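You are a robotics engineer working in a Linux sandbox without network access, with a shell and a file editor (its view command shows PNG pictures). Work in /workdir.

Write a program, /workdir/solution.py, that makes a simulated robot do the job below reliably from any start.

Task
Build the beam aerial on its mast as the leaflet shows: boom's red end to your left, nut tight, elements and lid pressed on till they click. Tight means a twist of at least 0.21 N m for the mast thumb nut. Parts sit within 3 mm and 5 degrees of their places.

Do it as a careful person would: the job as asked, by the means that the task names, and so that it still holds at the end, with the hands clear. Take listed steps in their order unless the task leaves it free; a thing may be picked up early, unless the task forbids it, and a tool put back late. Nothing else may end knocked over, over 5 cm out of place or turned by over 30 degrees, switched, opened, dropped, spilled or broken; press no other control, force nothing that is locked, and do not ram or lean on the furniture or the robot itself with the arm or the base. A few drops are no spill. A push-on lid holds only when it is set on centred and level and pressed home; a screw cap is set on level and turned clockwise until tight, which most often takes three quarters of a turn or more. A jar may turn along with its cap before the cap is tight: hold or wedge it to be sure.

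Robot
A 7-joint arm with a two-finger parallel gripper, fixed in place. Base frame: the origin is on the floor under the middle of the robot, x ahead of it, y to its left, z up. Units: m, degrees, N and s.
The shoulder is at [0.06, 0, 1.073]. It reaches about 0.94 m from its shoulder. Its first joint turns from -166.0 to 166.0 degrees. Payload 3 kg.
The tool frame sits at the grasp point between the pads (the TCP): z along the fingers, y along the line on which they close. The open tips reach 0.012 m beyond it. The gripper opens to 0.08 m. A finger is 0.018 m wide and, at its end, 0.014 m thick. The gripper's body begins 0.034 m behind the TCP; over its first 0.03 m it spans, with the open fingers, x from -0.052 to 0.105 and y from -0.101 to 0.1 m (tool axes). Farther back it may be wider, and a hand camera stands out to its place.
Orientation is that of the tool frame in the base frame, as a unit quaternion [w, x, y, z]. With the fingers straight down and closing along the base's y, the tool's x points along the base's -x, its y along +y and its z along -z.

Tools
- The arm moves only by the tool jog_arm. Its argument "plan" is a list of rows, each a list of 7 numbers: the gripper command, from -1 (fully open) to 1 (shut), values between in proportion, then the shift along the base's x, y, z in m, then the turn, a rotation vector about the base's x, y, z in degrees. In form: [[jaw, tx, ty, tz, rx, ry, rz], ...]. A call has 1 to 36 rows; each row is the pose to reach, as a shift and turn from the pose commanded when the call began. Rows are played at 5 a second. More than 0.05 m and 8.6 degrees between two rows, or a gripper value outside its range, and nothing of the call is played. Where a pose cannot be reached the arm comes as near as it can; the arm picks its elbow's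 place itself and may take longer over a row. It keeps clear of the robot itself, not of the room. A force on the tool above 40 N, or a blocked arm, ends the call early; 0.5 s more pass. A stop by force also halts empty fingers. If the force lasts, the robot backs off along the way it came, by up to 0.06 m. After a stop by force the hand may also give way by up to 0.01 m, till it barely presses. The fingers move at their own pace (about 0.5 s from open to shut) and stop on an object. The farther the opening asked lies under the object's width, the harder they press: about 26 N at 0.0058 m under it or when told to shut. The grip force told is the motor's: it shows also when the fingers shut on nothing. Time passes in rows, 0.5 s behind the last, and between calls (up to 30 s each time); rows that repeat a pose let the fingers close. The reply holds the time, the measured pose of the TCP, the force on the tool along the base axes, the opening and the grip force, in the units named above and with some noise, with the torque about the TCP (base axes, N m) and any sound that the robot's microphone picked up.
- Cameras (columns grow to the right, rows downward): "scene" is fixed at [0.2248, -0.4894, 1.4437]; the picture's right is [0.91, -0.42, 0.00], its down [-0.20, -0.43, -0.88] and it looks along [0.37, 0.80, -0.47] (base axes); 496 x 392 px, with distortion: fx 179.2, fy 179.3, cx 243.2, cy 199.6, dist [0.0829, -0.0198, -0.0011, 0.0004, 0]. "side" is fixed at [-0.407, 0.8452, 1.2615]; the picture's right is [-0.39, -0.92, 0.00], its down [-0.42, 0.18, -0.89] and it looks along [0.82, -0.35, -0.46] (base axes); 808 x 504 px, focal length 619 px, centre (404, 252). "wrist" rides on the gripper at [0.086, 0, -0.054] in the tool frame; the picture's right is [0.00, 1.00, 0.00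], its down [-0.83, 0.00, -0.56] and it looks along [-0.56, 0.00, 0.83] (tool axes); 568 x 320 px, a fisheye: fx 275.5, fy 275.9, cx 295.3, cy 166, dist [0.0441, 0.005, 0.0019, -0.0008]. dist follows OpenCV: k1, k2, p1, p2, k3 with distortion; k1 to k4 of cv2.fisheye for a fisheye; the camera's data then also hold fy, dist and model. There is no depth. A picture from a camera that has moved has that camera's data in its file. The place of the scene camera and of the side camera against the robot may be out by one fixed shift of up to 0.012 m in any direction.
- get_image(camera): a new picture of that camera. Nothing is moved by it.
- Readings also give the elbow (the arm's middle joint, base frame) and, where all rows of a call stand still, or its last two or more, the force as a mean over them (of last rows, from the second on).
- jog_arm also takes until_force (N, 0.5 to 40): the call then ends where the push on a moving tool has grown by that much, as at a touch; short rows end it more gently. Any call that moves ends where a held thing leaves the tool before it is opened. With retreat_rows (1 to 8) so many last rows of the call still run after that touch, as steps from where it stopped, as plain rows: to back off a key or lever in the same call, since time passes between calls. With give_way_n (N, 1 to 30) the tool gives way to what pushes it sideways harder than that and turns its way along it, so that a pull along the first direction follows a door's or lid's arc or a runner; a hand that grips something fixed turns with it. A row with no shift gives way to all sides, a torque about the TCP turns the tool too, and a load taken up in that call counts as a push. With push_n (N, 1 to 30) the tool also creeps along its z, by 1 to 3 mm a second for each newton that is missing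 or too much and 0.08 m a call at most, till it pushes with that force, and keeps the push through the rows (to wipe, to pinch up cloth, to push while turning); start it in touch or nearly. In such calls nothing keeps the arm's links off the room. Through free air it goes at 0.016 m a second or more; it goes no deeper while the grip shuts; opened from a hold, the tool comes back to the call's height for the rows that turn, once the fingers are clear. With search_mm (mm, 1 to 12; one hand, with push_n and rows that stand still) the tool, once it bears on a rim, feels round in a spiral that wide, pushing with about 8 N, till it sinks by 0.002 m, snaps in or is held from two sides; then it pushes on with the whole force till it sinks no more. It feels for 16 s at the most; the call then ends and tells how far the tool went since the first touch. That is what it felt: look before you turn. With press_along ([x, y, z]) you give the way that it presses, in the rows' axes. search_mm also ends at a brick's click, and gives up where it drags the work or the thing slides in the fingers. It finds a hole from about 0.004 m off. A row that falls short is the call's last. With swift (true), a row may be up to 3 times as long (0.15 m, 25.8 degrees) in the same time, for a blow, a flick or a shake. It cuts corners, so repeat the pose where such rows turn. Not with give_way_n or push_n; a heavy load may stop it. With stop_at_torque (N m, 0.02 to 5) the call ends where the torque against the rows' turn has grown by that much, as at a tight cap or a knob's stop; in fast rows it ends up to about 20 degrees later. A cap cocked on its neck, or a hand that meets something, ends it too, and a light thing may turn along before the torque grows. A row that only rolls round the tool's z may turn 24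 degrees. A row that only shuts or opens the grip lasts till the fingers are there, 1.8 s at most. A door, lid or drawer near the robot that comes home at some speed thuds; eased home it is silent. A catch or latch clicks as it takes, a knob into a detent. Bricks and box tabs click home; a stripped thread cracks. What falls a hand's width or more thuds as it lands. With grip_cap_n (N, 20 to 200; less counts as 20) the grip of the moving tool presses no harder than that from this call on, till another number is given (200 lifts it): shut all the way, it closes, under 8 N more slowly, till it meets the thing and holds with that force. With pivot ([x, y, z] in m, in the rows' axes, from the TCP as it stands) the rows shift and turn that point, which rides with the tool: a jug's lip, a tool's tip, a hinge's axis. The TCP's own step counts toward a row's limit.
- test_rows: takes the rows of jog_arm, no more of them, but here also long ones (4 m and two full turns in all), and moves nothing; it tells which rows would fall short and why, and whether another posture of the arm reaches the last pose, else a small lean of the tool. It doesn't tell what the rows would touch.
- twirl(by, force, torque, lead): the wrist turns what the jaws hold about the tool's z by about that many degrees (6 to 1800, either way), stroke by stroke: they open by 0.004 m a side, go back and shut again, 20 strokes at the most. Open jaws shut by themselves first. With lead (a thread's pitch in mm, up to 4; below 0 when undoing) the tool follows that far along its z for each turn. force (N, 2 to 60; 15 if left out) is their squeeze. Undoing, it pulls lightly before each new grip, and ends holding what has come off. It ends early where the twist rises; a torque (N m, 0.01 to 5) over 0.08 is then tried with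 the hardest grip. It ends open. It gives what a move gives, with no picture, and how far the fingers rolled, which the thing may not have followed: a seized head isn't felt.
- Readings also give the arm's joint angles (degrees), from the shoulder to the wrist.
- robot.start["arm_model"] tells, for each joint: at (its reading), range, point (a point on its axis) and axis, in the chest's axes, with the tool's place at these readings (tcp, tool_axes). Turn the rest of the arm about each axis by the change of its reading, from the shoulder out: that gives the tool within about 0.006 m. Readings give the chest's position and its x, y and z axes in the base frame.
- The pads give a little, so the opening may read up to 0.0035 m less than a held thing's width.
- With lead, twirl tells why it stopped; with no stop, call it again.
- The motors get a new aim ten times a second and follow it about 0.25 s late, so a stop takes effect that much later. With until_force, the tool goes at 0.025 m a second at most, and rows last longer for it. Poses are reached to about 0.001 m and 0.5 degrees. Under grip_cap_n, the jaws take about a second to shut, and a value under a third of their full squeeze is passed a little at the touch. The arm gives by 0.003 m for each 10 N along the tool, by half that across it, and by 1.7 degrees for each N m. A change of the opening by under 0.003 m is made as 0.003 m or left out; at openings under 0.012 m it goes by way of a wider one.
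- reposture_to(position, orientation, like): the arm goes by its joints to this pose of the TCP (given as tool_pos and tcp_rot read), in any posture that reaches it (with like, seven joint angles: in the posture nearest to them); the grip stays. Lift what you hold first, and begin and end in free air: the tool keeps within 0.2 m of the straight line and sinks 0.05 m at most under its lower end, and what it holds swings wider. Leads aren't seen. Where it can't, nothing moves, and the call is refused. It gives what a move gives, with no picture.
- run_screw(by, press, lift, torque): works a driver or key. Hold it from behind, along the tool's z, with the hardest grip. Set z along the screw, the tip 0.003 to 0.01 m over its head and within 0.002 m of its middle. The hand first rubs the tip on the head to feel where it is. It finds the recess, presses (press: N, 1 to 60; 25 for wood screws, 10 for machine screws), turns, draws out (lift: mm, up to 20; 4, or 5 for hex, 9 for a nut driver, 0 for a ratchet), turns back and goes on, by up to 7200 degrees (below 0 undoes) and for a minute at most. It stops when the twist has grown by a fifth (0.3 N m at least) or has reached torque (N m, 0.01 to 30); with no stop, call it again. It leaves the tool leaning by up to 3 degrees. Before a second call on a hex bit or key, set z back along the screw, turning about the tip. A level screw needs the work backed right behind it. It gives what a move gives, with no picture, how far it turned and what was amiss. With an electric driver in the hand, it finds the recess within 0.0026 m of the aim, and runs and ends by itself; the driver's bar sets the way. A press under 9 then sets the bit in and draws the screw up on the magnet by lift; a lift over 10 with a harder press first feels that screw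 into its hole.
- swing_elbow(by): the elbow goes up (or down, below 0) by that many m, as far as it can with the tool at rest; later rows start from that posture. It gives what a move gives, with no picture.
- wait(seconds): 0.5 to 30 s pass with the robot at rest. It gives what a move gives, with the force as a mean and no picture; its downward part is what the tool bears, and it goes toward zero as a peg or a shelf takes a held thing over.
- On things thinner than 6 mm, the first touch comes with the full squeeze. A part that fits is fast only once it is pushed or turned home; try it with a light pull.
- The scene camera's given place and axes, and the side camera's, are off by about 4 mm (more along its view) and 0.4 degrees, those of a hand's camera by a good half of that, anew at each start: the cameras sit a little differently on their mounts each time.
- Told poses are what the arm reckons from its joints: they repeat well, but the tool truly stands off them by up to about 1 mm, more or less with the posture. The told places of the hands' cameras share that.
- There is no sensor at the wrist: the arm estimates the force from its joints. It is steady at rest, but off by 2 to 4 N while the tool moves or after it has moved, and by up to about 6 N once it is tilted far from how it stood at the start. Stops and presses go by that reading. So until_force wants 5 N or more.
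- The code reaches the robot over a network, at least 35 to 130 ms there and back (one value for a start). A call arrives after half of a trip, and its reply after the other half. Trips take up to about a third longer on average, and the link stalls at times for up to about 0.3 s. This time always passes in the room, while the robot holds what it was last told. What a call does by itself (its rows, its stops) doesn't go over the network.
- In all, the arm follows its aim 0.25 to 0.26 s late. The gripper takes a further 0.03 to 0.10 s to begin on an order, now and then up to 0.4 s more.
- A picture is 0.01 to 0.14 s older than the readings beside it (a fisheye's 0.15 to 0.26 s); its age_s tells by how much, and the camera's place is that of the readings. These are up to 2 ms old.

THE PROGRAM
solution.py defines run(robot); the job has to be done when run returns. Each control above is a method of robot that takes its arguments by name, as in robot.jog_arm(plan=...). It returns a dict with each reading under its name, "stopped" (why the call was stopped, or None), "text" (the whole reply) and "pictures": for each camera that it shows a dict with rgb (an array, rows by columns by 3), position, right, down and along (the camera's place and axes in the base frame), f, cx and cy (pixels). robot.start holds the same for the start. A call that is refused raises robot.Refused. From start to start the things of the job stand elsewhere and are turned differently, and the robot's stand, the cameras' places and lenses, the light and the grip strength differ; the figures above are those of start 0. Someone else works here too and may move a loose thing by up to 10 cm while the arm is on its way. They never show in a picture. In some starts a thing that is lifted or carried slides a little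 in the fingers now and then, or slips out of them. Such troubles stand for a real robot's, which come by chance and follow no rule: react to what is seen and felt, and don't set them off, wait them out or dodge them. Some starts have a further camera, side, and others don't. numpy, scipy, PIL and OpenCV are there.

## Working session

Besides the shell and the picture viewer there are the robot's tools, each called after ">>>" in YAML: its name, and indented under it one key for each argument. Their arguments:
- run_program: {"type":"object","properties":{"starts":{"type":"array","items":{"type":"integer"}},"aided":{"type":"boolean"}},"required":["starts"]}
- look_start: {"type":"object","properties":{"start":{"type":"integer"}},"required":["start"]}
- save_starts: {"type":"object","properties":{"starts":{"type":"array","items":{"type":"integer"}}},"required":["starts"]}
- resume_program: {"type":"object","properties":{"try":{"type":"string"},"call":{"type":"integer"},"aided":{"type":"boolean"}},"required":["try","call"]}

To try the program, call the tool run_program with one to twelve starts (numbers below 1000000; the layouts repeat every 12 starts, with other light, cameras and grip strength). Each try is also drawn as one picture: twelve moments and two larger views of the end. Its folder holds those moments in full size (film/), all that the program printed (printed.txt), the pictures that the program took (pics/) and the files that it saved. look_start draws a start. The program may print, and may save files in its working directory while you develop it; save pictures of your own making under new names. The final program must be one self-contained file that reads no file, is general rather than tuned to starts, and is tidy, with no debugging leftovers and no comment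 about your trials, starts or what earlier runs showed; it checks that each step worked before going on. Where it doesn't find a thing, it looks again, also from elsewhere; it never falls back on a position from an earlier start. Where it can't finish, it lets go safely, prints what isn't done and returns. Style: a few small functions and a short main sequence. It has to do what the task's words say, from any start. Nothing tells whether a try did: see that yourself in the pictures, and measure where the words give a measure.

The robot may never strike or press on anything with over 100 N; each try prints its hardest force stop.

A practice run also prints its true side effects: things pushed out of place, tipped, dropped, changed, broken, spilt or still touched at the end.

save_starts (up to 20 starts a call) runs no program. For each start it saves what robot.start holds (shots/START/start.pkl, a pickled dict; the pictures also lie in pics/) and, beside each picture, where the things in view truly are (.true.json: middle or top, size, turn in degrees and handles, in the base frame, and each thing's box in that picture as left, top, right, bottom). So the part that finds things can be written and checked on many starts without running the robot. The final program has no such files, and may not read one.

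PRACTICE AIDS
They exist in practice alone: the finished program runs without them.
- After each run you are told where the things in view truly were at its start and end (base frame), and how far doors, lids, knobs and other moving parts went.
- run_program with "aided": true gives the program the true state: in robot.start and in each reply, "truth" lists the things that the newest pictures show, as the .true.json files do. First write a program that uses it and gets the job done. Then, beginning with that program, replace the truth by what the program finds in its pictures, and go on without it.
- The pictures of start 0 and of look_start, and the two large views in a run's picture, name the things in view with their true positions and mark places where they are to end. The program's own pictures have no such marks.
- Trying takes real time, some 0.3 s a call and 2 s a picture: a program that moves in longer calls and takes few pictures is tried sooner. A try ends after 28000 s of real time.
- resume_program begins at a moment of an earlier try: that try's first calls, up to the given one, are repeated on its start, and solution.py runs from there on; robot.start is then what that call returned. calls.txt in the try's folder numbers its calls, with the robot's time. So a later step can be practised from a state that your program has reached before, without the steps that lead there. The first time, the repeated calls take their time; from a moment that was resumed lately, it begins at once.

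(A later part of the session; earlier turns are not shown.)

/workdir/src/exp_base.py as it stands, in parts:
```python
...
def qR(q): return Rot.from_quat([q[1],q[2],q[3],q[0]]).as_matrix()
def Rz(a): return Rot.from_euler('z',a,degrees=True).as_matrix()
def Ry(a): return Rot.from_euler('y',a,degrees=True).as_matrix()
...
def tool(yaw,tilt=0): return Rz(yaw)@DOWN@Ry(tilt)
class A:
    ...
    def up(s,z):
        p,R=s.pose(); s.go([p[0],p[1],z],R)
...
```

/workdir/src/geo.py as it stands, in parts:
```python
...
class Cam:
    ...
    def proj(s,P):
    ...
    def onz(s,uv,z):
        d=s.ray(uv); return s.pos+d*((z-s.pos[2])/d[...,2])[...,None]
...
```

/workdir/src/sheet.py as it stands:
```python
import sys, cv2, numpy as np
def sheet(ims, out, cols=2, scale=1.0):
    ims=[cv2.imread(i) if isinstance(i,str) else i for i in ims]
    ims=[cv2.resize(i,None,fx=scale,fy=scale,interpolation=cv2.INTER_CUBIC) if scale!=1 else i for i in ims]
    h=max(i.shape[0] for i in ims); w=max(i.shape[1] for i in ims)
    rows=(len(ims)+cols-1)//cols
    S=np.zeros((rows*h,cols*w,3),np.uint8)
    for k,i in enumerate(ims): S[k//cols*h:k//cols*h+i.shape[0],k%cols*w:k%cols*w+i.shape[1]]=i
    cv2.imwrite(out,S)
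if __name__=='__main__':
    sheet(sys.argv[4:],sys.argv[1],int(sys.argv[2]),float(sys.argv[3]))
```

View /workdir/v/a.png

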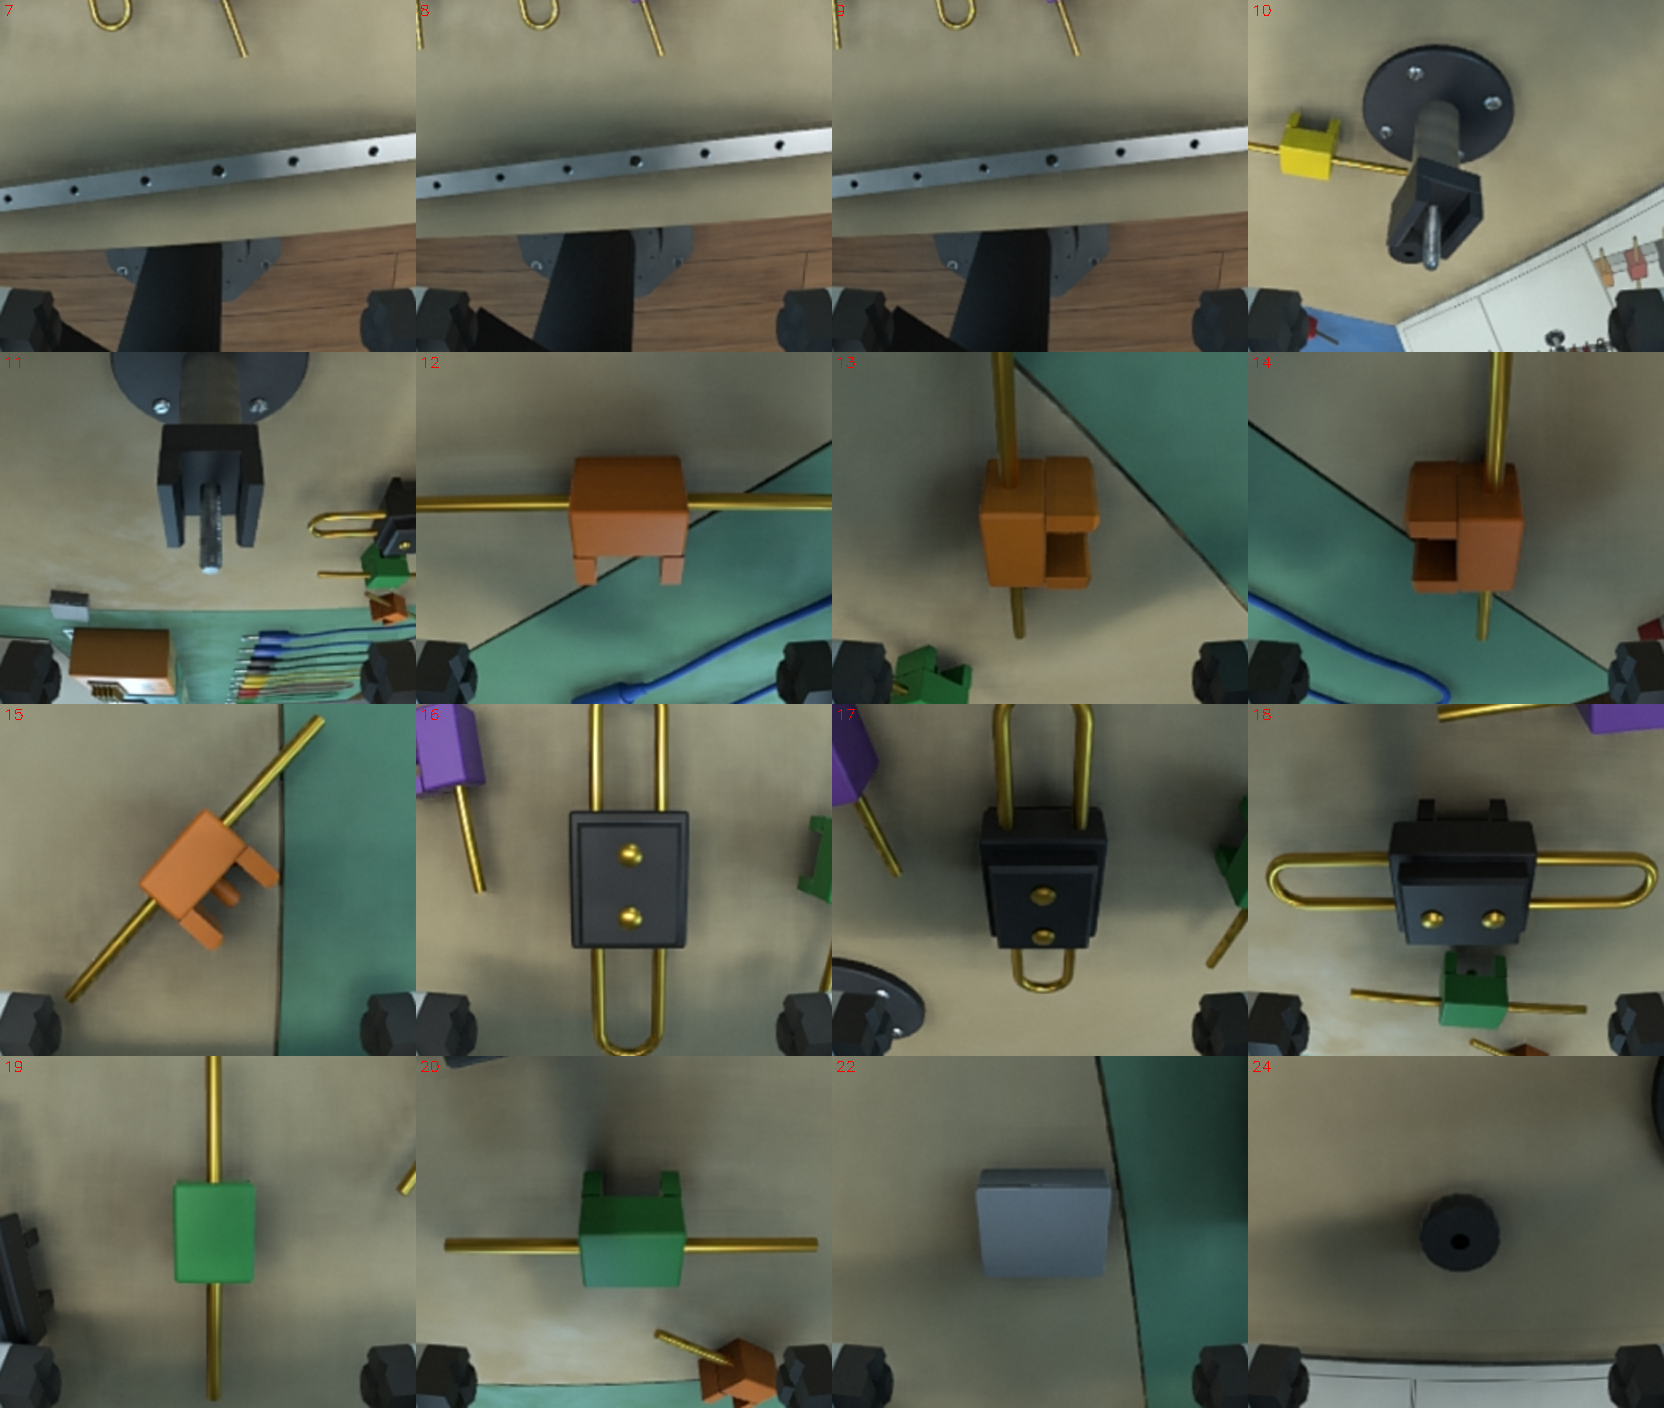

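View /workdir/v/b.png

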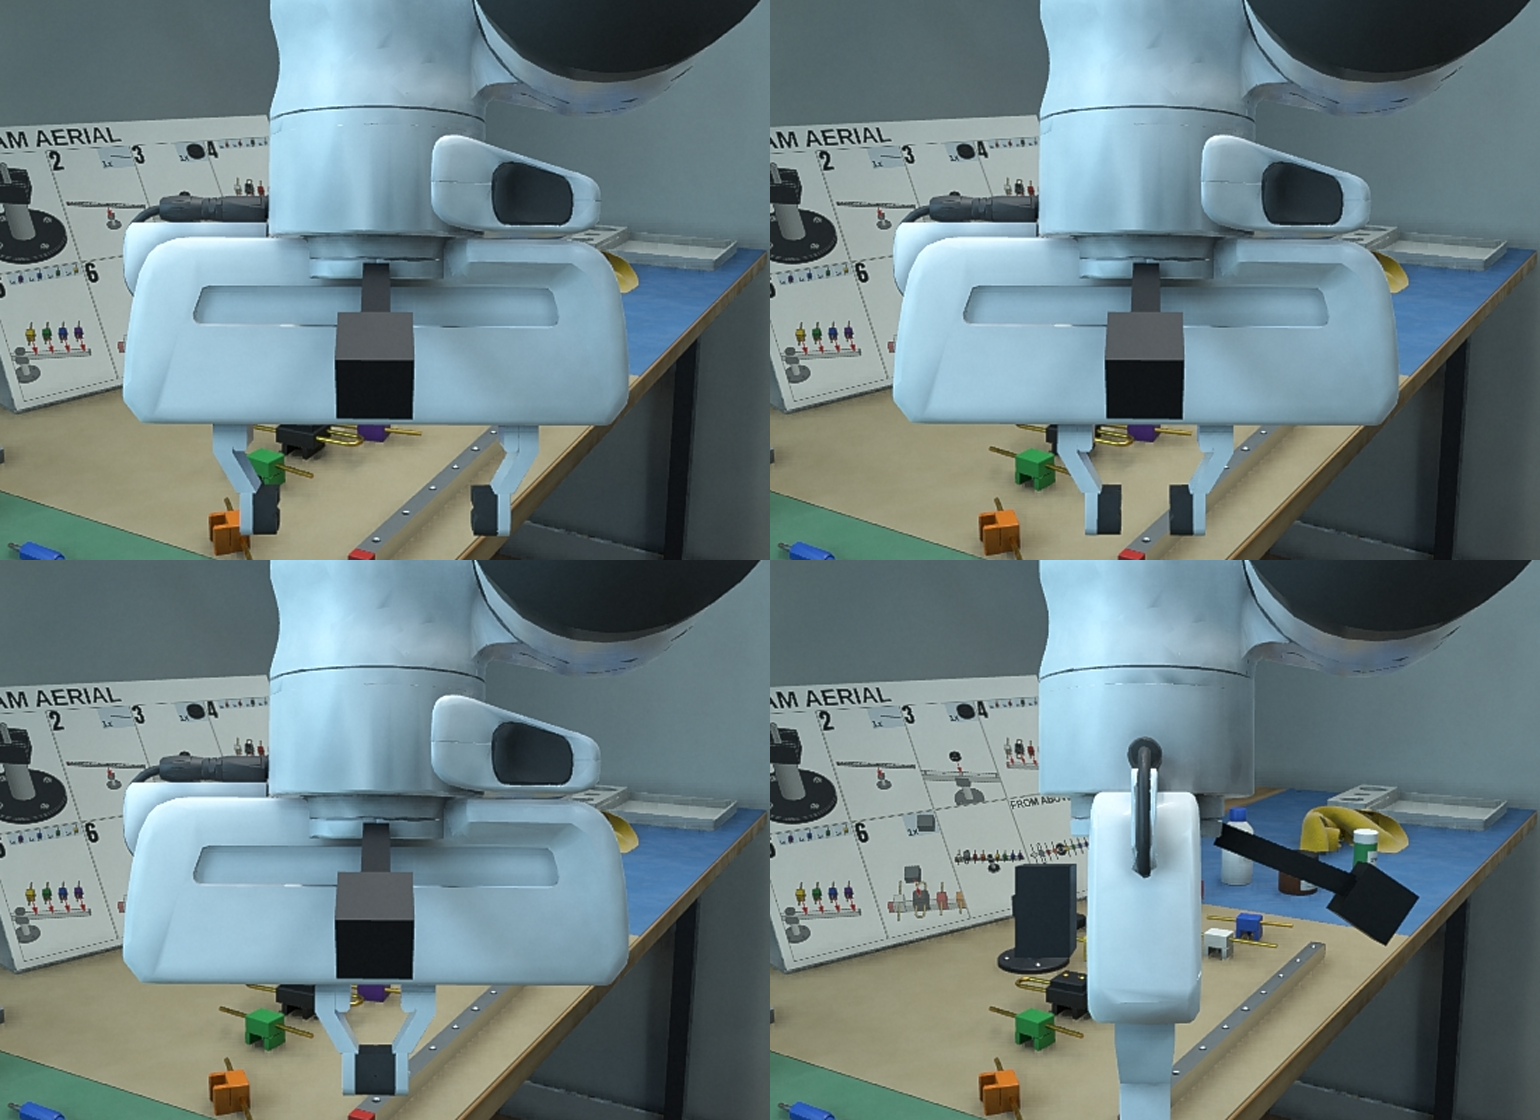

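```bash
cd /workdir
cat > src/10_geometry.py <<'E'
"""Build the beam aerial on its mast: boom, thumb nut, eight elements, dipole lid.

Every thing is a small model of boxes and cylinders. The models are fitted to the
edges in the hand camera's pictures, and the same models serve to plan grips and
moves that keep clear of everything else.
"""
import itertools
from dataclasses import dataclass

import cv2
import numpy as np
from scipy.spatial.transform import Rotation

MM = 0.001
TABLE = 0.74
UP = np.array([0.0, 0.0, 1.0])


class Trouble(Exception):
    """A step did not go as planned."""


# ---------------------------------------------------------------- poses

def pose(place=(0, 0, 0), axes=np.eye(3)):
    result = np.eye(4)
    result[:3, :3], result[:3, 3] = axes, place
    return result


def shift(x=0.0, y=0.0, z=0.0):
    return pose((x, y, z))


def turn(axis, degrees):
    i, j = {'x': (1, 2), 'y': (2, 0), 'z': (0, 1)}[axis]
    result = np.eye(4)
    result[i, i] = result[j, j] = np.cos(np.radians(degrees))
    result[j, i] = np.sin(np.radians(degrees))
    result[i, j] = -result[j, i]
    return result


def inverse(frame):
    return pose(-frame[:3, 3] @ frame[:3, :3], frame[:3, :3].T)


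def apply(frame, points):
    return np.asarray(points) @ frame[:3, :3].T + frame[:3, 3]


def twist(step):
    """The pose for a shift and a rotation vector (radians)."""
    return pose(step[:3], Rotation.from_rotvec(step[3:]).as_matrix())


def unit(vectors):
    return vectors / (np.linalg.norm(vectors, axis=-1, keepdims=True) + 1e-12)


def wrap(degrees):
    return (degrees + 180) % 360 - 180


def heading(vector):
    return np.degrees(np.arctan2(vector[1], vector[0]))


def gap(a, b):
    """Distance (m) and angle (degrees) between two poses."""
    cosine = (np.trace(a[:3, :3].T @ b[:3, :3]) - 1) / 2
    return np.linalg.norm(a[:3, 3] - b[:3, 3]), np.degrees(np.arccos(np.clip(cosine, -1, 1)))


# ---------------------------------------------------------------- shapes

@dataclass
class Solid:
    """A box, or a cylinder along its own z. Unless drawn, its edges are not looked for."""
    is_round: bool
    frame: np.ndarray
    half: np.ndarray
    paint: str
    drawn: bool = True


def box(x, y, z, paint, frame=np.eye(4), drawn=True):
    """A box from its extents in mm; a single number stands for plus and minus that much."""
    ends = np.array([(-e, e) if np.isscalar(e) else sorted(e) for e in (x, y, z)]) * MM
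    return Solid(False, frame @ pose(ends.mean(1)), (ends[:, 1] - ends[:, 0]) / 2, paint, drawn)


def bar(start, end, radius, paint, drawn=True):
    """A cylinder between two points, in mm."""
    start, end = np.array(start) * MM, np.array(end) * MM
    z = unit(end - start)
    x = unit(np.cross(z, np.eye(3)[np.argmin(abs(z))]))
    half = np.array([radius * MM, radius * MM, np.linalg.norm(end - start) / 2])
    return Solid(True, pose((start + end) / 2, np.array([x, np.cross(z, x), z]).T), half, paint, drawn)


def post(radius, low, high, paint, x=0, y=0, drawn=True):
    return bar((x, y, low), (x, y, high), radius, paint, drawn)


def spread(half, step):
    """Evenly spaced numbers within plus and minus half, ends included."""
    return np.linspace(-half, half, int(np.ceil(2 * half / step)) + 1)


class Shape:
    def __init__(self, solids, step=2 * MM):
        self.solids, self.step = solids, step
        self.is_round = np.array([s.is_round for s in solids])
        self.axes = np.array([s.frame[:3, :3] for s in solids])
        self.centres = np.array([s.frame[:3, 3] for s in solids])
        self.half = np.array([s.half for s in solids])
        self.skin = np.vstack([apply(s.frame, self._skin(s, 2 * step)) for s in solids])
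        self.middle = (self.skin.min(0) + self.skin.max(0)) / 2
        self.radius = np.linalg.norm(self.skin - self.middle, axis=1).max()
        edges = [(apply(s.frame, at), *(v @ s.frame[:3, :3].T for v in vectors), np.full(len(at), i))
                 for i, s in enumerate(solids) if s.drawn for at, *vectors in self._edges(s, step)]
        self.edges = [np.concatenate(column) for column in zip(*edges)]

    @staticmethod
    def _skin(solid, step):
        """Points on the surface."""
        x, y, z = (spread(h, step) for h in solid.half)
        grid = np.stack(np.meshgrid(x, y, z), -1).reshape(-1, 3)
        grid = grid[(abs(grid) > solid.half - 1e-9).any(1)]
        if solid.is_round:
            grid[:, :2] = unit(grid[:, :2]) * abs(grid[:, :2]).max(1, keepdims=True)
        return grid

    @staticmethod
    def _edges(solid, step):
        """Points on the sharp edges, with the edge's direction and the normals of its two faces."""
        eye = np.eye(3)
        if solid.is_round:
            angles = np.linspace(0, 2 * np.pi, max(8, int(2 * np.pi * solid.half[0] / step)), endpoint=False)
            out = np.stack([np.cos(angles), np.sin(angles), 0 * angles], 1)
            for side in (-1, 1):
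                cap = 0 * out + side * eye[2]
                yield out * solid.half[0] + cap * solid.half[2], np.cross(eye[2], out), cap, out
            return
        for k, a, b in itertools.product(range(3), (-1, 1), (-1, 1)):
            along = spread(solid.half[k], step)
            along = (along[1:, None] + along[:-1, None]) / 2 * eye[k]
            first, second = 0 * along + a * eye[k - 1], 0 * along + b * eye[k - 2]
            yield along + (first + second) * solid.half, 0 * along + eye[k], first, second

    def local(self, points):
        return np.matmul(points[None] - self.centres[:, None], self.axes)

    def distance(self, points):
        """Signed distance of each point from the shape."""
        local = self.local(points)
        local[self.is_round, :, 0] = np.hypot(local[self.is_round, :, 0], local[self.is_round, :, 1])
        local[self.is_round, :, 1] = 0
        over = abs(local) - self.half[:, None]
        return (np.linalg.norm(np.maximum(over, 0), axis=2) + np.minimum(over.max(2), 0)).min(0)

    def hides(self, eye, points, grow):
        """Whether the shape, grown by that much, stands between the eye and each point."""
        start = self.local(eye[None])
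        ray = self.local(points) - start + 1e-12
        half = np.maximum(self.half + grow, 1e-5)[:, None]
        one, other = (-half - start) / ray, (half - start) / ray
        enter, leave = np.minimum(one, other).max(2), np.maximum(one, other).min(2)
        a, b = (ray[..., :2] ** 2).sum(2), (ray[..., :2] * start[..., :2]).sum(2)
        square = b * b - a * ((start[..., :2] ** 2).sum(2) - half[..., 0] ** 2)
        root = np.sqrt(np.maximum(square, 0))
        enter = np.where(self.is_round[:, None], np.maximum(enter, (-b - root) / a), enter)
        leave = np.where(self.is_round[:, None], np.minimum(leave, (-b + root) / a), leave)
        return (np.maximum(enter, 0) < np.minimum(leave, 1)).any(0)

    def outline(self, eye):
        """The edges seen from the eye: points, directions, outward normals, solids, and whether each is a crease."""
        at, along, first, second, owner = self.edges
        faces = [((eye - at) * normal).sum(1) > 0 for normal in (first, second)]
        rows = [(at, along, first + second, owner, faces[0] & faces[1], faces[0] | faces[1])]
        for i in np.flatnonzero([s.is_round and s.drawn for s in self.solids]):
            radius, _, half = self.half[i]
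            seen_from = (eye - self.centres[i]) @ self.axes[i]
            reach = np.hypot(*seen_from[:2])
            z = spread(half, self.step)
            z = (z[1:, None] + z[:-1, None]) / 2 * self.axes[i][:, 2]
            for side in (-1, 1) if reach > radius else ():
                angle = np.arctan2(seen_from[1], seen_from[0]) + side * np.arccos(radius / reach)
                out = self.axes[i] @ (np.cos(angle), np.sin(angle), 0)
                rows.append((self.centres[i] + z + radius * out, 0 * z + self.axes[i][:, 2], 0 * z + out,
                             np.full(len(z), i), np.zeros(len(z), bool), np.ones(len(z), bool)))
        *columns, facing = (np.concatenate(column) for column in zip(*rows))
        columns = [column[facing] for column in columns]
        free = ~self.hides(eye, columns[0] + 0.1 * MM * columns[2], -0.02 * MM)
        return [column[free] for column in columns]
E
cat > src/fitdims.py <<'E'
# offline: joint fit of camera mount, poses and dimensions
import sys; sys.path.insert(0,'/workdir/src')
exec(open('/workdir/src/10_geometry.py').read())
from geo import Cam, qR, pickle, truth
from sheet import sheet
class V(Cam):
    def __init__(s,r,l,cam='wrist'):
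        Cam.__init__(s,r['pictures'][cam]); s.told=pose(s.pos,s.R); s.img=s.rgb.astype(np.float32)
        s.tool=pose(l['tool_pos'],qR(l['tcp_rot'])); s.width=l['width']
    def mount(s,M):
        F=s.told@M; s.pos=F[:3,3]; s.R=F[:3,:3]
def fingers(w):
    h=w*500
    return Shape([b for s in(-1,1) for b in(box(10,(s*h,s*(h+16)),(-9,13),'x'),box(12,(s*(h+6),s*(h+28)),(-40,-5),'x'))],.01)
def match(v,shape,T,W):
    eye=apply(inverse(T),v.pos)
    at,al,out,own,crease=shape.outline(eye)
    P=apply(T,at); uv=v.proj(P)
    It=inverse(v.tool)
    ok=(uv[:,0]>8)&(uv[:,0]<560)&(uv[:,1]>8)&(uv[:,1]<312)&~fingers(round(v.width,3)).hides(apply(It,v.pos),apply(It,P),.001)
    at,al,out,own,crease,P,uv=[a[ok] for a in(at,al,out,own,crease,P,uv)]
    if len(P)<5: return None
    J=np.stack([(v.proj(P+e*1e-5)-uv)/1e-5 for e in np.eye(3)],2)
    t=unit(np.einsum('nij,nj->ni',J,al@T[:3,:3].T)); n=t[:,::-1]*(1,-1)
    n*=np.sign((n*np.einsum('nij,nj->ni',J,out@T[:3,:3].T)).sum(1)+1e-9)[:,None]
    s=np.arange(-W-1.5,W+1.6,.5)
    prof=0
    for k in(-1,0,1):
        m=(uv[:,None]+s[None,:,None]*n[:,None]+k*t[:,None]).astype(np.float32)
        prof=prof+cv2.remap(v.img,m[...,0],m[...,1],cv2.INTER_LINEAR)/3
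    g=np.linalg.norm(prof[:,4:]-prof[:,:-4],axis=2)/(prof[:,2:-2].mean(2)+40); s=s[2:-2]
    pk=(g[:,1:-1]>=g[:,2:])&(g[:,1:-1]>g[:,:-2])
    sc=np.minimum(g[:,1:-1],.3+.1*g[:,1:-1])*pk*np.exp(-.5*(s[1:-1]/(W*.6))**2); j=sc.argmax(1)+1; i=np.arange(len(j))
    a,b,c=g[i,j-1],g[i,j],g[i,j+1]; off=s[j]+.5*np.clip(.5*(a-c)/(a-2*b+c-1e-9),-1,1)
    w=np.clip((b-.05)/.25,0,1)*(sc.max(1)>0)*np.where(crease,.4,1)
    G=np.einsum('ni,nij->nj',n,J)
    loc=np.einsum('nj,njk->nk',at-shape.centres[own],shape.axes[own])/shape.half[own]
    return dict(P=P,uv=uv,n=n,off=off,w=w,G=G,own=own,loc=loc)
def solve(views,objs,M,iters=(5,4,3,3,2,2,1.5,1.5),free_mount=True,verbose=True):
    # objs: list of dict(build,dims(dict),free(list),T,dof,views)
    for W in iters:
        for v in views: v.mount(M)
        nx=6; idx=[]; dimidx={}
        for o in objs:
            idx.append(nx); nx+=6
            for k in o['free']:
                if (id(o['dims']),k) not in dimidx: dimidx[id(o['dims']),k]=nx; nx+=1
        H=np.zeros((nx,nx)); b=np.zeros(nx); stat=[]
        for o,i0 in zip(objs,idx):
            sh=o['build'](**o['dims']); alt={k:o['build'](**{**o['dims'],k:o['dims'][k]+.01}) for k in o['free']}
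            for vi in o['views']:
                v=views[vi]; T=o['T'] if not o.get('intool') else v.tool@o['T']
                m=match(v,sh,T,W)
                if m is None: continue
                J=np.zeros((len(m['w']),nx)); G,P=m['G'],m['P']
                J[:,i0:i0+3]=G; J[:,i0+3:i0+6]=np.cross(P-T[:3,3],G)
                J[:,:3]=-G@v.R; J[:,3:6]=-np.cross(P-v.pos,G)@v.R
                for k,s2 in alt.items():
                    P2=apply(T,s2.centres[m['own']]+np.einsum('njk,nk->nj',s2.axes[m['own']],m['loc']*s2.half[m['own']]))
                    J[:,dimidx[id(o['dims']),k]]=((P2-P)*G).sum(1)/.01
                w=m['w']/(1+(m['off']/(W*.35))**2)
                H+=J.T@(J*w[:,None]); b+=J.T@(w*m['off']); stat.append(((w*m['off']**2).sum(),w.sum()))
            for d in range(6): H[i0+d,i0+d]+=1e3 if d in o['dof'] else 1e16
        for d in range(6): H[d,d]+=(1e5 if d<3 else 1e4) if free_mount else 1e16
        H+=np.eye(nx)*.5
        x=np.linalg.solve(H,b); M=M@twist(x[:6])
        for o,i0 in zip(objs,idx):
            D=twist(x[i0:i0+6]); o['T']=pose(o['T'][:3,3]+D[:3,3],D[:3,:3]@o['T'][:3,:3])
        done=set()
        for o in objs:
            for k in o['free']:
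                key=id(o['dims']),k
                if key not in done: o['dims'][k]+=x[dimidx[key]]; done.add(key)
    st=np.sum(stat,0)
    if verbose: print('rms',np.sqrt(st[0]/st[1]).round(3),'mount',(M[:3,3]*1e3).round(2),Rotation.from_matrix(M[:3,:3]).as_rotvec(degrees=True).round(2))
    for v in views: v.mount(M)
    return M
def draw(v,items,centre=None,w=100,h=80,sc=3):
    c=np.array([284,160]) if centre is None else v.proj(centre)
    x0=int(np.clip(c[0]-w,0,568-2*w)); y0=int(np.clip(c[1]-h,0,320-2*h))
    im=cv2.resize(v.rgb[y0:y0+2*h,x0:x0+2*w,::-1],None,fx=sc,fy=sc,interpolation=cv2.INTER_CUBIC)
    im=(255*(im/255.)**.7).astype(np.uint8)
    for sh,T in items:
        at=sh.outline(apply(inverse(T),v.pos))[0]
        for q in (v.proj(apply(T,at))-(x0,y0)+.5)*sc-.5: cv2.circle(im,(int(round(q[0])),int(round(q[1]))),1,(255,0,255),-1)
    return im
E
python3 - <<'E'
import sys; sys.path.insert(0,'src')
from fitdims import *
L=pickle.load(open('runs/004_start6/log.pkl','rb'))
views=[V(r,l,c) for n,c,r,l in L]
for k in (0,1,2,3,10,16,20): 
    m=inverse(views[k].tool)@views[k].told; print((m[:3,3]*1e3).round(2),m[:3,2].round(4))
# boom holes
for k in (0,1,2,3,4):
    v=views[k]; g=cv2.GaussianBlur(v.img.mean(2),(0,0),1)-cv2.GaussianBlur(v.img.mean(2),(0,0),3)
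    T=shift(.398,.218,.755)@turn('z',-42)
    U,W=np.meshgrid(np.arange(-.21,.21,.0002),np.arange(-.005,.005,.0002))
    uv=v.proj(apply(T,np.stack([U,W,0*U],-1))).astype(np.float32)
    o=cv2.remap(g,uv[...,0],uv[...,1],cv2.INTER_CUBIC); p=o.min(0)
    from scipy.signal import find_peaks
    pk=find_peaks(-p,prominence=10,distance=100)[0]
    print(k,(U[0,pk]*1e3).round(1),(W[o.argmin(0)[pk],0]*1e3).round(1))
E
```

```text
[ 85.43   0.54 -54.54] [-0.5615  0.0017  0.8275]
[ 85.33   0.79 -54.38] [-5.615e-01 -2.000e-04  8.274e-01]
[ 84.67   0.33 -54.73] [-5.624e-01  3.000e-04  8.268e-01]
[ 86.39   1.02 -54.02] [-0.562  -0.002   0.8273]
[ 86.34   0.46 -54.55] [-0.5605 -0.0023  0.8281]
[ 85.     1.01 -54.57] [-5.611e-01 -2.000e-04  8.276e-01]
[ 84.73  -0.09 -54.36] [-5.623e-01 -2.000e-04  8.270e-01]
0 [-173.2 -148.6 -128.   -82.8  -39.     2.2   43.2   88.8  133.6  158.4
  178.6] [ 0.6  0.6  0.6 -0.   0.2 -1.  -1.  -1.  -1.4 -1.6 -1.6]
1 [-204.6 -171.4 -126.4  -82.   -39.     3.4   42.8   87.2  132.   176.2] [-3.6 -0.  -0.2 -0.6 -0.8 -0.8 -1.6 -2.  -2.  -2.4]
2 [-169.  -126.   -81.   -38.     4.8   42.    63.4   88.8  132.2] [-0.   0.6  0.6 -0.4 -0.  -1.  -0.  -2.2 -0.2]
3 [-126.2  -80.6  -40.6    0.    42.4   63.6   87.   131.8] [ 2.6  1.2  1.2 -0.6 -1.   0.2 -0.4 -0.8]
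4 [-206.  -170.6 -126.   -81.4  -38.     4.8   44.4   89.2  134.2  179.4] [-3.4  2.6  2.4  1.8  1.6  1.2  1.   0.8  0.2 -0.2]
```

```bash
cd /workdir; cat > src/dimmodels.py <<'E'
from fitdims import *
def element(L,bx,by,top,leg,inner,lo,rz,rr,lx):
    return Shape([box(bx,by,(leg,top),'c')]+[box(lx,(s*inner,s*lo),(0,leg),'c') for s in(-1,1)]+[bar((0,-L,rz),(0,L,rz),rr,'b'),post(2.2,4,leg,'c',drawn=False)],.001)
ED=dict(L=50,bx=10,by=12.5,top=25,leg=11,inner=8,lo=12.5,rz=19,rr=2,lx=10)
def dipole(bx,by,top,leg,inner,lo,rz,rr,lx,cx,cy,ctop,rx,L,sy,sr):
    S=[box(bx,by,(leg,top),'c'),box(cx,cy,(top,ctop),'c')]+[box(lx,(s*inner,s*lo),(0,leg),'c') for s in(-1,1)]
    S+=[bar((s*rx,-L,rz),(s*rx,L,rz),rr,'b') for s in(-1,1)]+[post(sr,ctop,ctop+1,'b',y=s*sy) for s in(-1,1)]
    return Shape(S,.001)
DD=dict(bx=16,by=19,top=25,leg=11,inner=8,lo=12.5,rz=19,rr=2,lx=10,cx=13.5,cy=16.5,ctop=32,rx=9,L=48,sy=8.5,sr=3)
def lid(bx,by,h): return Shape([box(bx,by,(0,h),'c')],.001)
def nut(r,h,hr): return Shape([post(r,0,h,'c'),post(hr,h-.1,h+.01,'c')],.001)
def boom(a,b,red,w,h,r,rc,**H):
    return Shape([box((a,b),w,(0,h),'c'),box((red,a),w+.3,(-.3,h+.3),'c')]+[post(r,h-.1,h+.01,'c',x=x) for x in H.values()]+[post(rc,h-.1,h+.01,'c')],.001)
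BD=dict(a=-194,b=197,red=-203,w=7.5,h=15,r=2.5,rc=3.2,h0=-174,h1=-129,h2=-85,h3=-42,h4=40,h5=84,h6=129,h7=174)
def mast(R,t,r,z0,z1,z2,sx,sy,si,sr,top):
    return Shape([post(R,0,t,'c'),post(r,t,z0,'c'),box(sx,sy,(z0,z1),'c')]+[box(sx,(s*si,s*sy),(z1,z2),'c') for s in(-1,1)]+[post(sr,z1,top,'c')],.001)
MD=dict(R=37,t=5,r=10,z0=55,z1=65,z2=77,sx=18,sy=12,si=8,sr=3,top=95)
E
python3 - <<'E'
import sys; sys.path.insert(0,'src')
from dimmodels import *
L=pickle.load(open('runs/004_start6/log.pkl','rb'))
views=[V(r,l,c) for n,c,r,l in L]
print(L[0][2]['taken'])
allv=[k for k in range(26) if k not in (6,8,9)]
B=dict(build=boom,dims=BD,free=[],T=shift(.398,.218,.74)@turn('z',-42.3)@shift(.003),dof=[0,1,5],views=[0,1,2,3,4,5,7])
G=dict(build=element,dims=ED,free=[],T=shift(.412,.391,.74)@turn('z',-50),dof=[0,1,5],views=[19,20,21,18,0])
O=dict(build=element,dims=ED,free=[],T=shift(.317,.43,.75)@turn('z',-87)@turn('y',90)@shift(z=-.0125),dof=[0,1,5],views=[12,13,14,15])
D=dict(build=dipole,dims=DD,free=[],T=shift(.467,.349,.74)@turn('z',-41),dof=[0,1,5],views=[16,17,18,0])
Ld=dict(build=lid,dims=dict(bx=16,by=19,h=12),free=[],T=shift(.516,.622,.74)@turn('z',-148),dof=[0,1,5],views=[22,23])
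N=dict(build=nut,dims=dict(r=14,h=14,hr=3),free=[],T=shift(.701,.306,.74),dof=[0,1],views=[24,25])
# mast from two views
p=views[10].onz([295-130+(1438-1248)/1.6,166-110+103/1.6],.745); print(p)
Ms=dict(build=mast,dims=MD,free=[],T=shift(p[0],p[1],.74)@turn('z',-45),dof=[0,1,5],views=[10,11])
objs=[B,G,O,D,Ld,N]
M=solve(views,objs,np.eye(4),iters=(8,6,5,4,3,3,2))
G['free']=O['free']=[k for k in ED if k!='L']; D['free']=[k for k in DD if k!='L']; B['free']=[k for k in BD if k!='h']; Ld['free']=['bx','by','h']; N['free']=['r','h','hr']
M=solve(views,objs,M,iters=(4,4,3,3,2,2,1.5))
for o in objs: print({k:round(float(x),2) for k,x in o['dims'].items()})
ims=[]
for o,ks in ((G,(19,20)),(O,(13,15)),(D,(16,17,18)),(Ms,(10,11))):
    for k in ks: ims.append(draw(views[k],[(o['build'](**o['dims']),o['T'])],o['T'][:3,3]+(0,0,.05 if o is Ms else .015),80,70,3))
sheet(ims,'v/a.png',3)
pickle.dump((M,[(o['dims'],o['T']) for o in objs+[Ms]]),open('v/fit6.pkl','wb'))
E
```

```text
[0.59793933 0.36766427 0.745     ]
rms 0.526 mount [-0.21  0.39 -6.21] [-0.03 -0.01  0.03]
rms 0.358 mount [-0.18  0.2  -4.8 ] [-0.08 -0.02 -0.05]
{'a': -194.2, 'b': 196.3, 'red': -202.54, 'w': 7.8, 'h': 15.0, 'r': 1.85, 'rc': 2.78, 'h0': -173.83, 'h1': -128.1, 'h2': -85.94, 'h3': -42.0, 'h4': 41.9, 'h5': 84.01, 'h6': 130.42, 'h7': 176.77}
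{'L': 50.0, 'bx': 9.64, 'by': 12.28, 'top': 24.35, 'leg': 10.55, 'inner': 7.8, 'lo': 12.5, 'rz': 18.75, 'rr': 1.81, 'lx': 9.83}
{'L': 50.0, 'bx': 9.64, 'by': 12.28, 'top': 24.35, 'leg': 10.55, 'inner': 7.8, 'lo': 12.5, 'rz': 18.75, 'rr': 1.81, 'lx': 9.83}
{'bx': 15.54, 'by': 18.61, 'top': 24.94, 'leg': 10.63, 'inner': 7.52, 'lo': 12.15, 'rz': 18.66, 'rr': 1.83, 'lx': 8.82, 'cx': 13.14, 'cy': 15.91, 'ctop': 30.44, 'rx': 9.0, 'L': 48.0, 'sy': 8.02, 'sr': 2.97}
{'bx': 15.94, 'by': 19.04, 'h': 11.71}
{'r': 13.61, 'h': 10.43, 'hr': 2.95}
```

View /workdir/v/a.png

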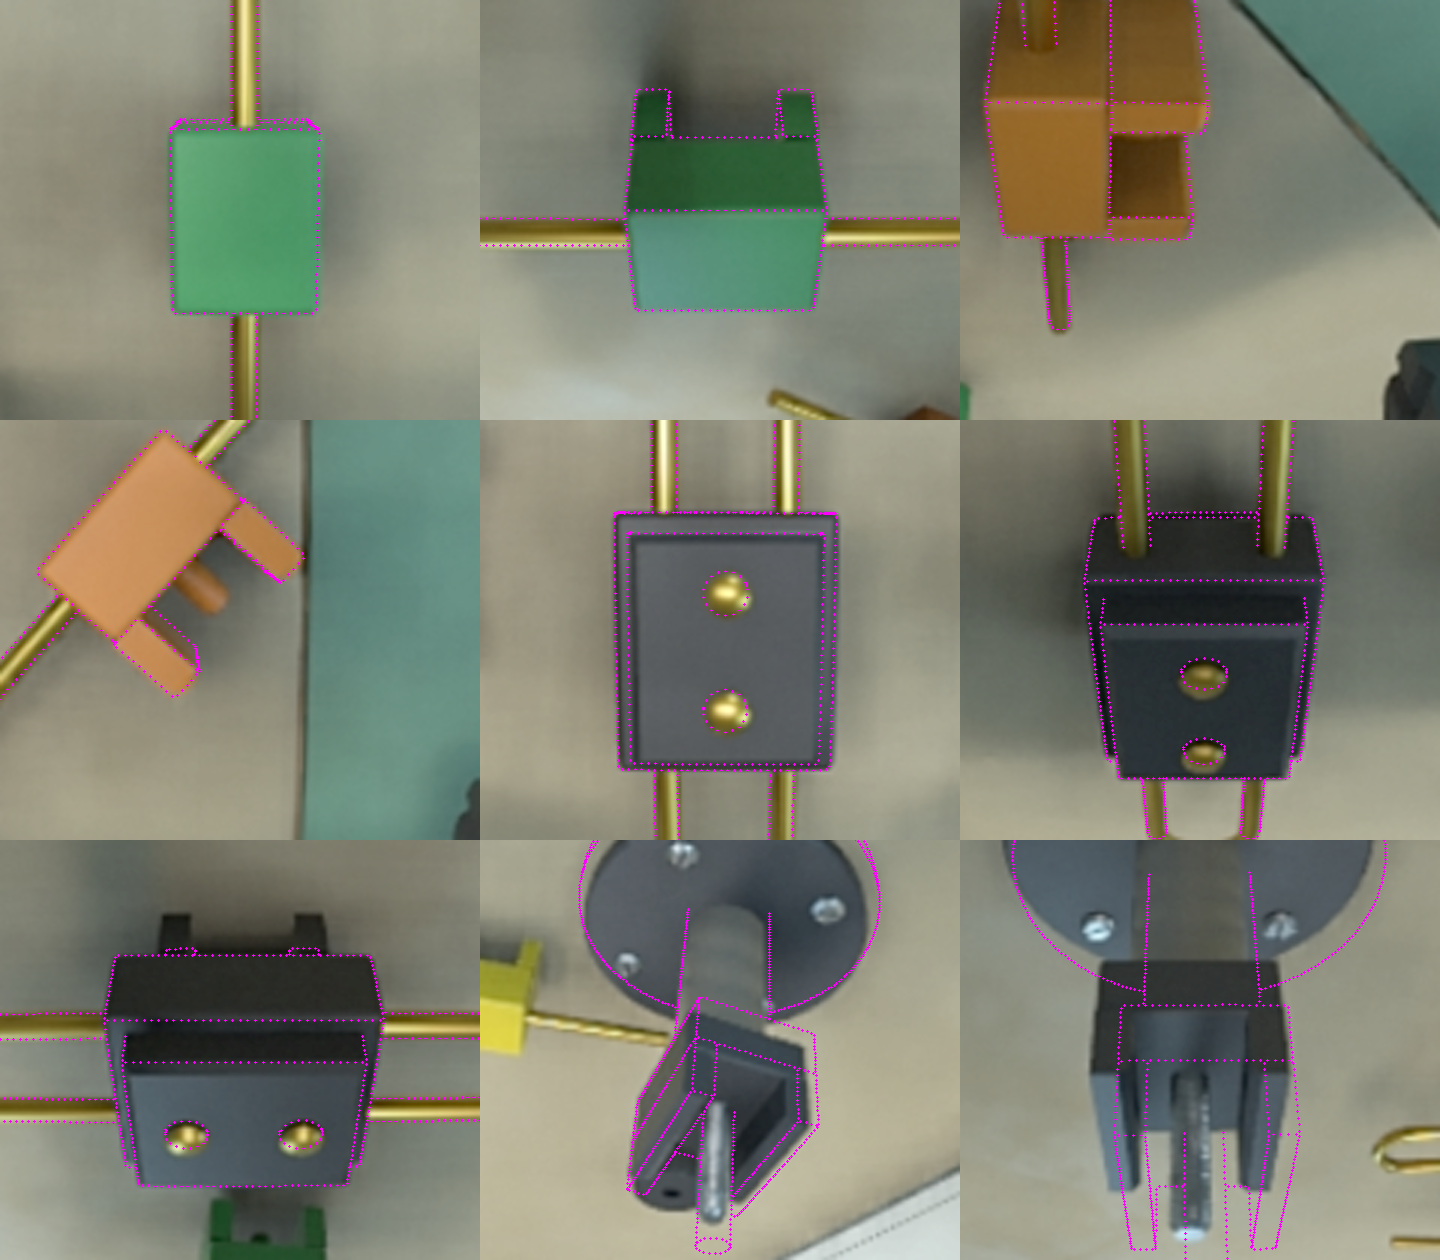

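```bash
cd /workdir; python3 - <<'E'
import sys; sys.path.insert(0,'src')
from dimmodels import *
L=pickle.load(open('runs/004_start6/log.pkl','rb'))
views=[V(r,l,c) for n,c,r,l in L]
M,O=pickle.load(open('v/fit6.pkl','rb'))
for v in views: v.mount(M)
def tri(obs):
    A=0;b=0
    for k,uv in obs:
        d=views[k].ray(uv); Pm=np.eye(3)-np.outer(d,d); A=A+Pm; b=b+Pm@views[k].pos
    return np.linalg.solve(A,b)
def px(k,x,y,ox,oy):
    c=views[k].proj(O[-1][1][:3,3]+(0,0,.05)); x0=int(np.clip(c[0]-80,0,408)); y0=int(np.clip(c[1]-70,0,180))
    return k,np.array([(x-ox+.5)/3-.5+x0,(y-oy+.5)/3-.5+y0])
top=tri([px(10,713,1215,480,840),px(11,1190,1234,960,840)]); print(top)
print(tri([px(10,690,995,480,840),px(11,1280,962,960,840)])-top, tri([px(10,627,1185,480,840),px(11,1240,1190,960,840)])-top)
MD.update(R=35,r=11,z0=50,z1=58,z2=71,sx=18,top=(top[2]-.74)*1e3)
Ms=dict(build=mast,dims=MD,free=[],T=shift(top[0],top[1],.74)@turn('z',-45),dof=[0,1,5],views=[10,11,0,1,2,3,22,23,24,25])
solve(views,[Ms],M,iters=(6,5,4),free_mount=False)
Ms['free']=list(MD)
solve(views,[Ms],M,iters=(6,5,4,4,3,3,2,2),free_mount=False)
print({k:round(float(x),2) for k,x in MD.items()},Ms['T'][:3,3],heading(Ms['T'][:3,0]))
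ims=[draw(views[k],[(mast(**MD),Ms['T'])],Ms['T'][:3,3]+(0,0,.05),80,80,3) for k in (10,11,22,24,25,1)]
sheet(ims,'v/a.png',3)
pickle.dump((MD,Ms['T']),open('v/mast6.pkl','wb'))
E
```

```text
[0.60354841 0.36510833 0.82534813]
[-0.01032175 -0.00729707 -0.05165246] [-0.00411356 -0.01172098 -0.00494643]
rms 0.98 mount [-0.18  0.2  -4.8 ] [-0.08 -0.02 -0.05]
rms 0.426 mount [-0.18  0.2  -4.8 ] [-0.08 -0.02 -0.05]
{'R': 35.77, 't': 4.53, 'r': 9.95, 'z0': 50.6, 'z1': 59.11, 'z2': 70.61, 'sx': 15.55, 'sy': 12.85, 'si': 7.92, 'sr': 2.85, 'top': 85.21} [0.60391998 0.36475969 0.74      ] -44.99131974198127
```

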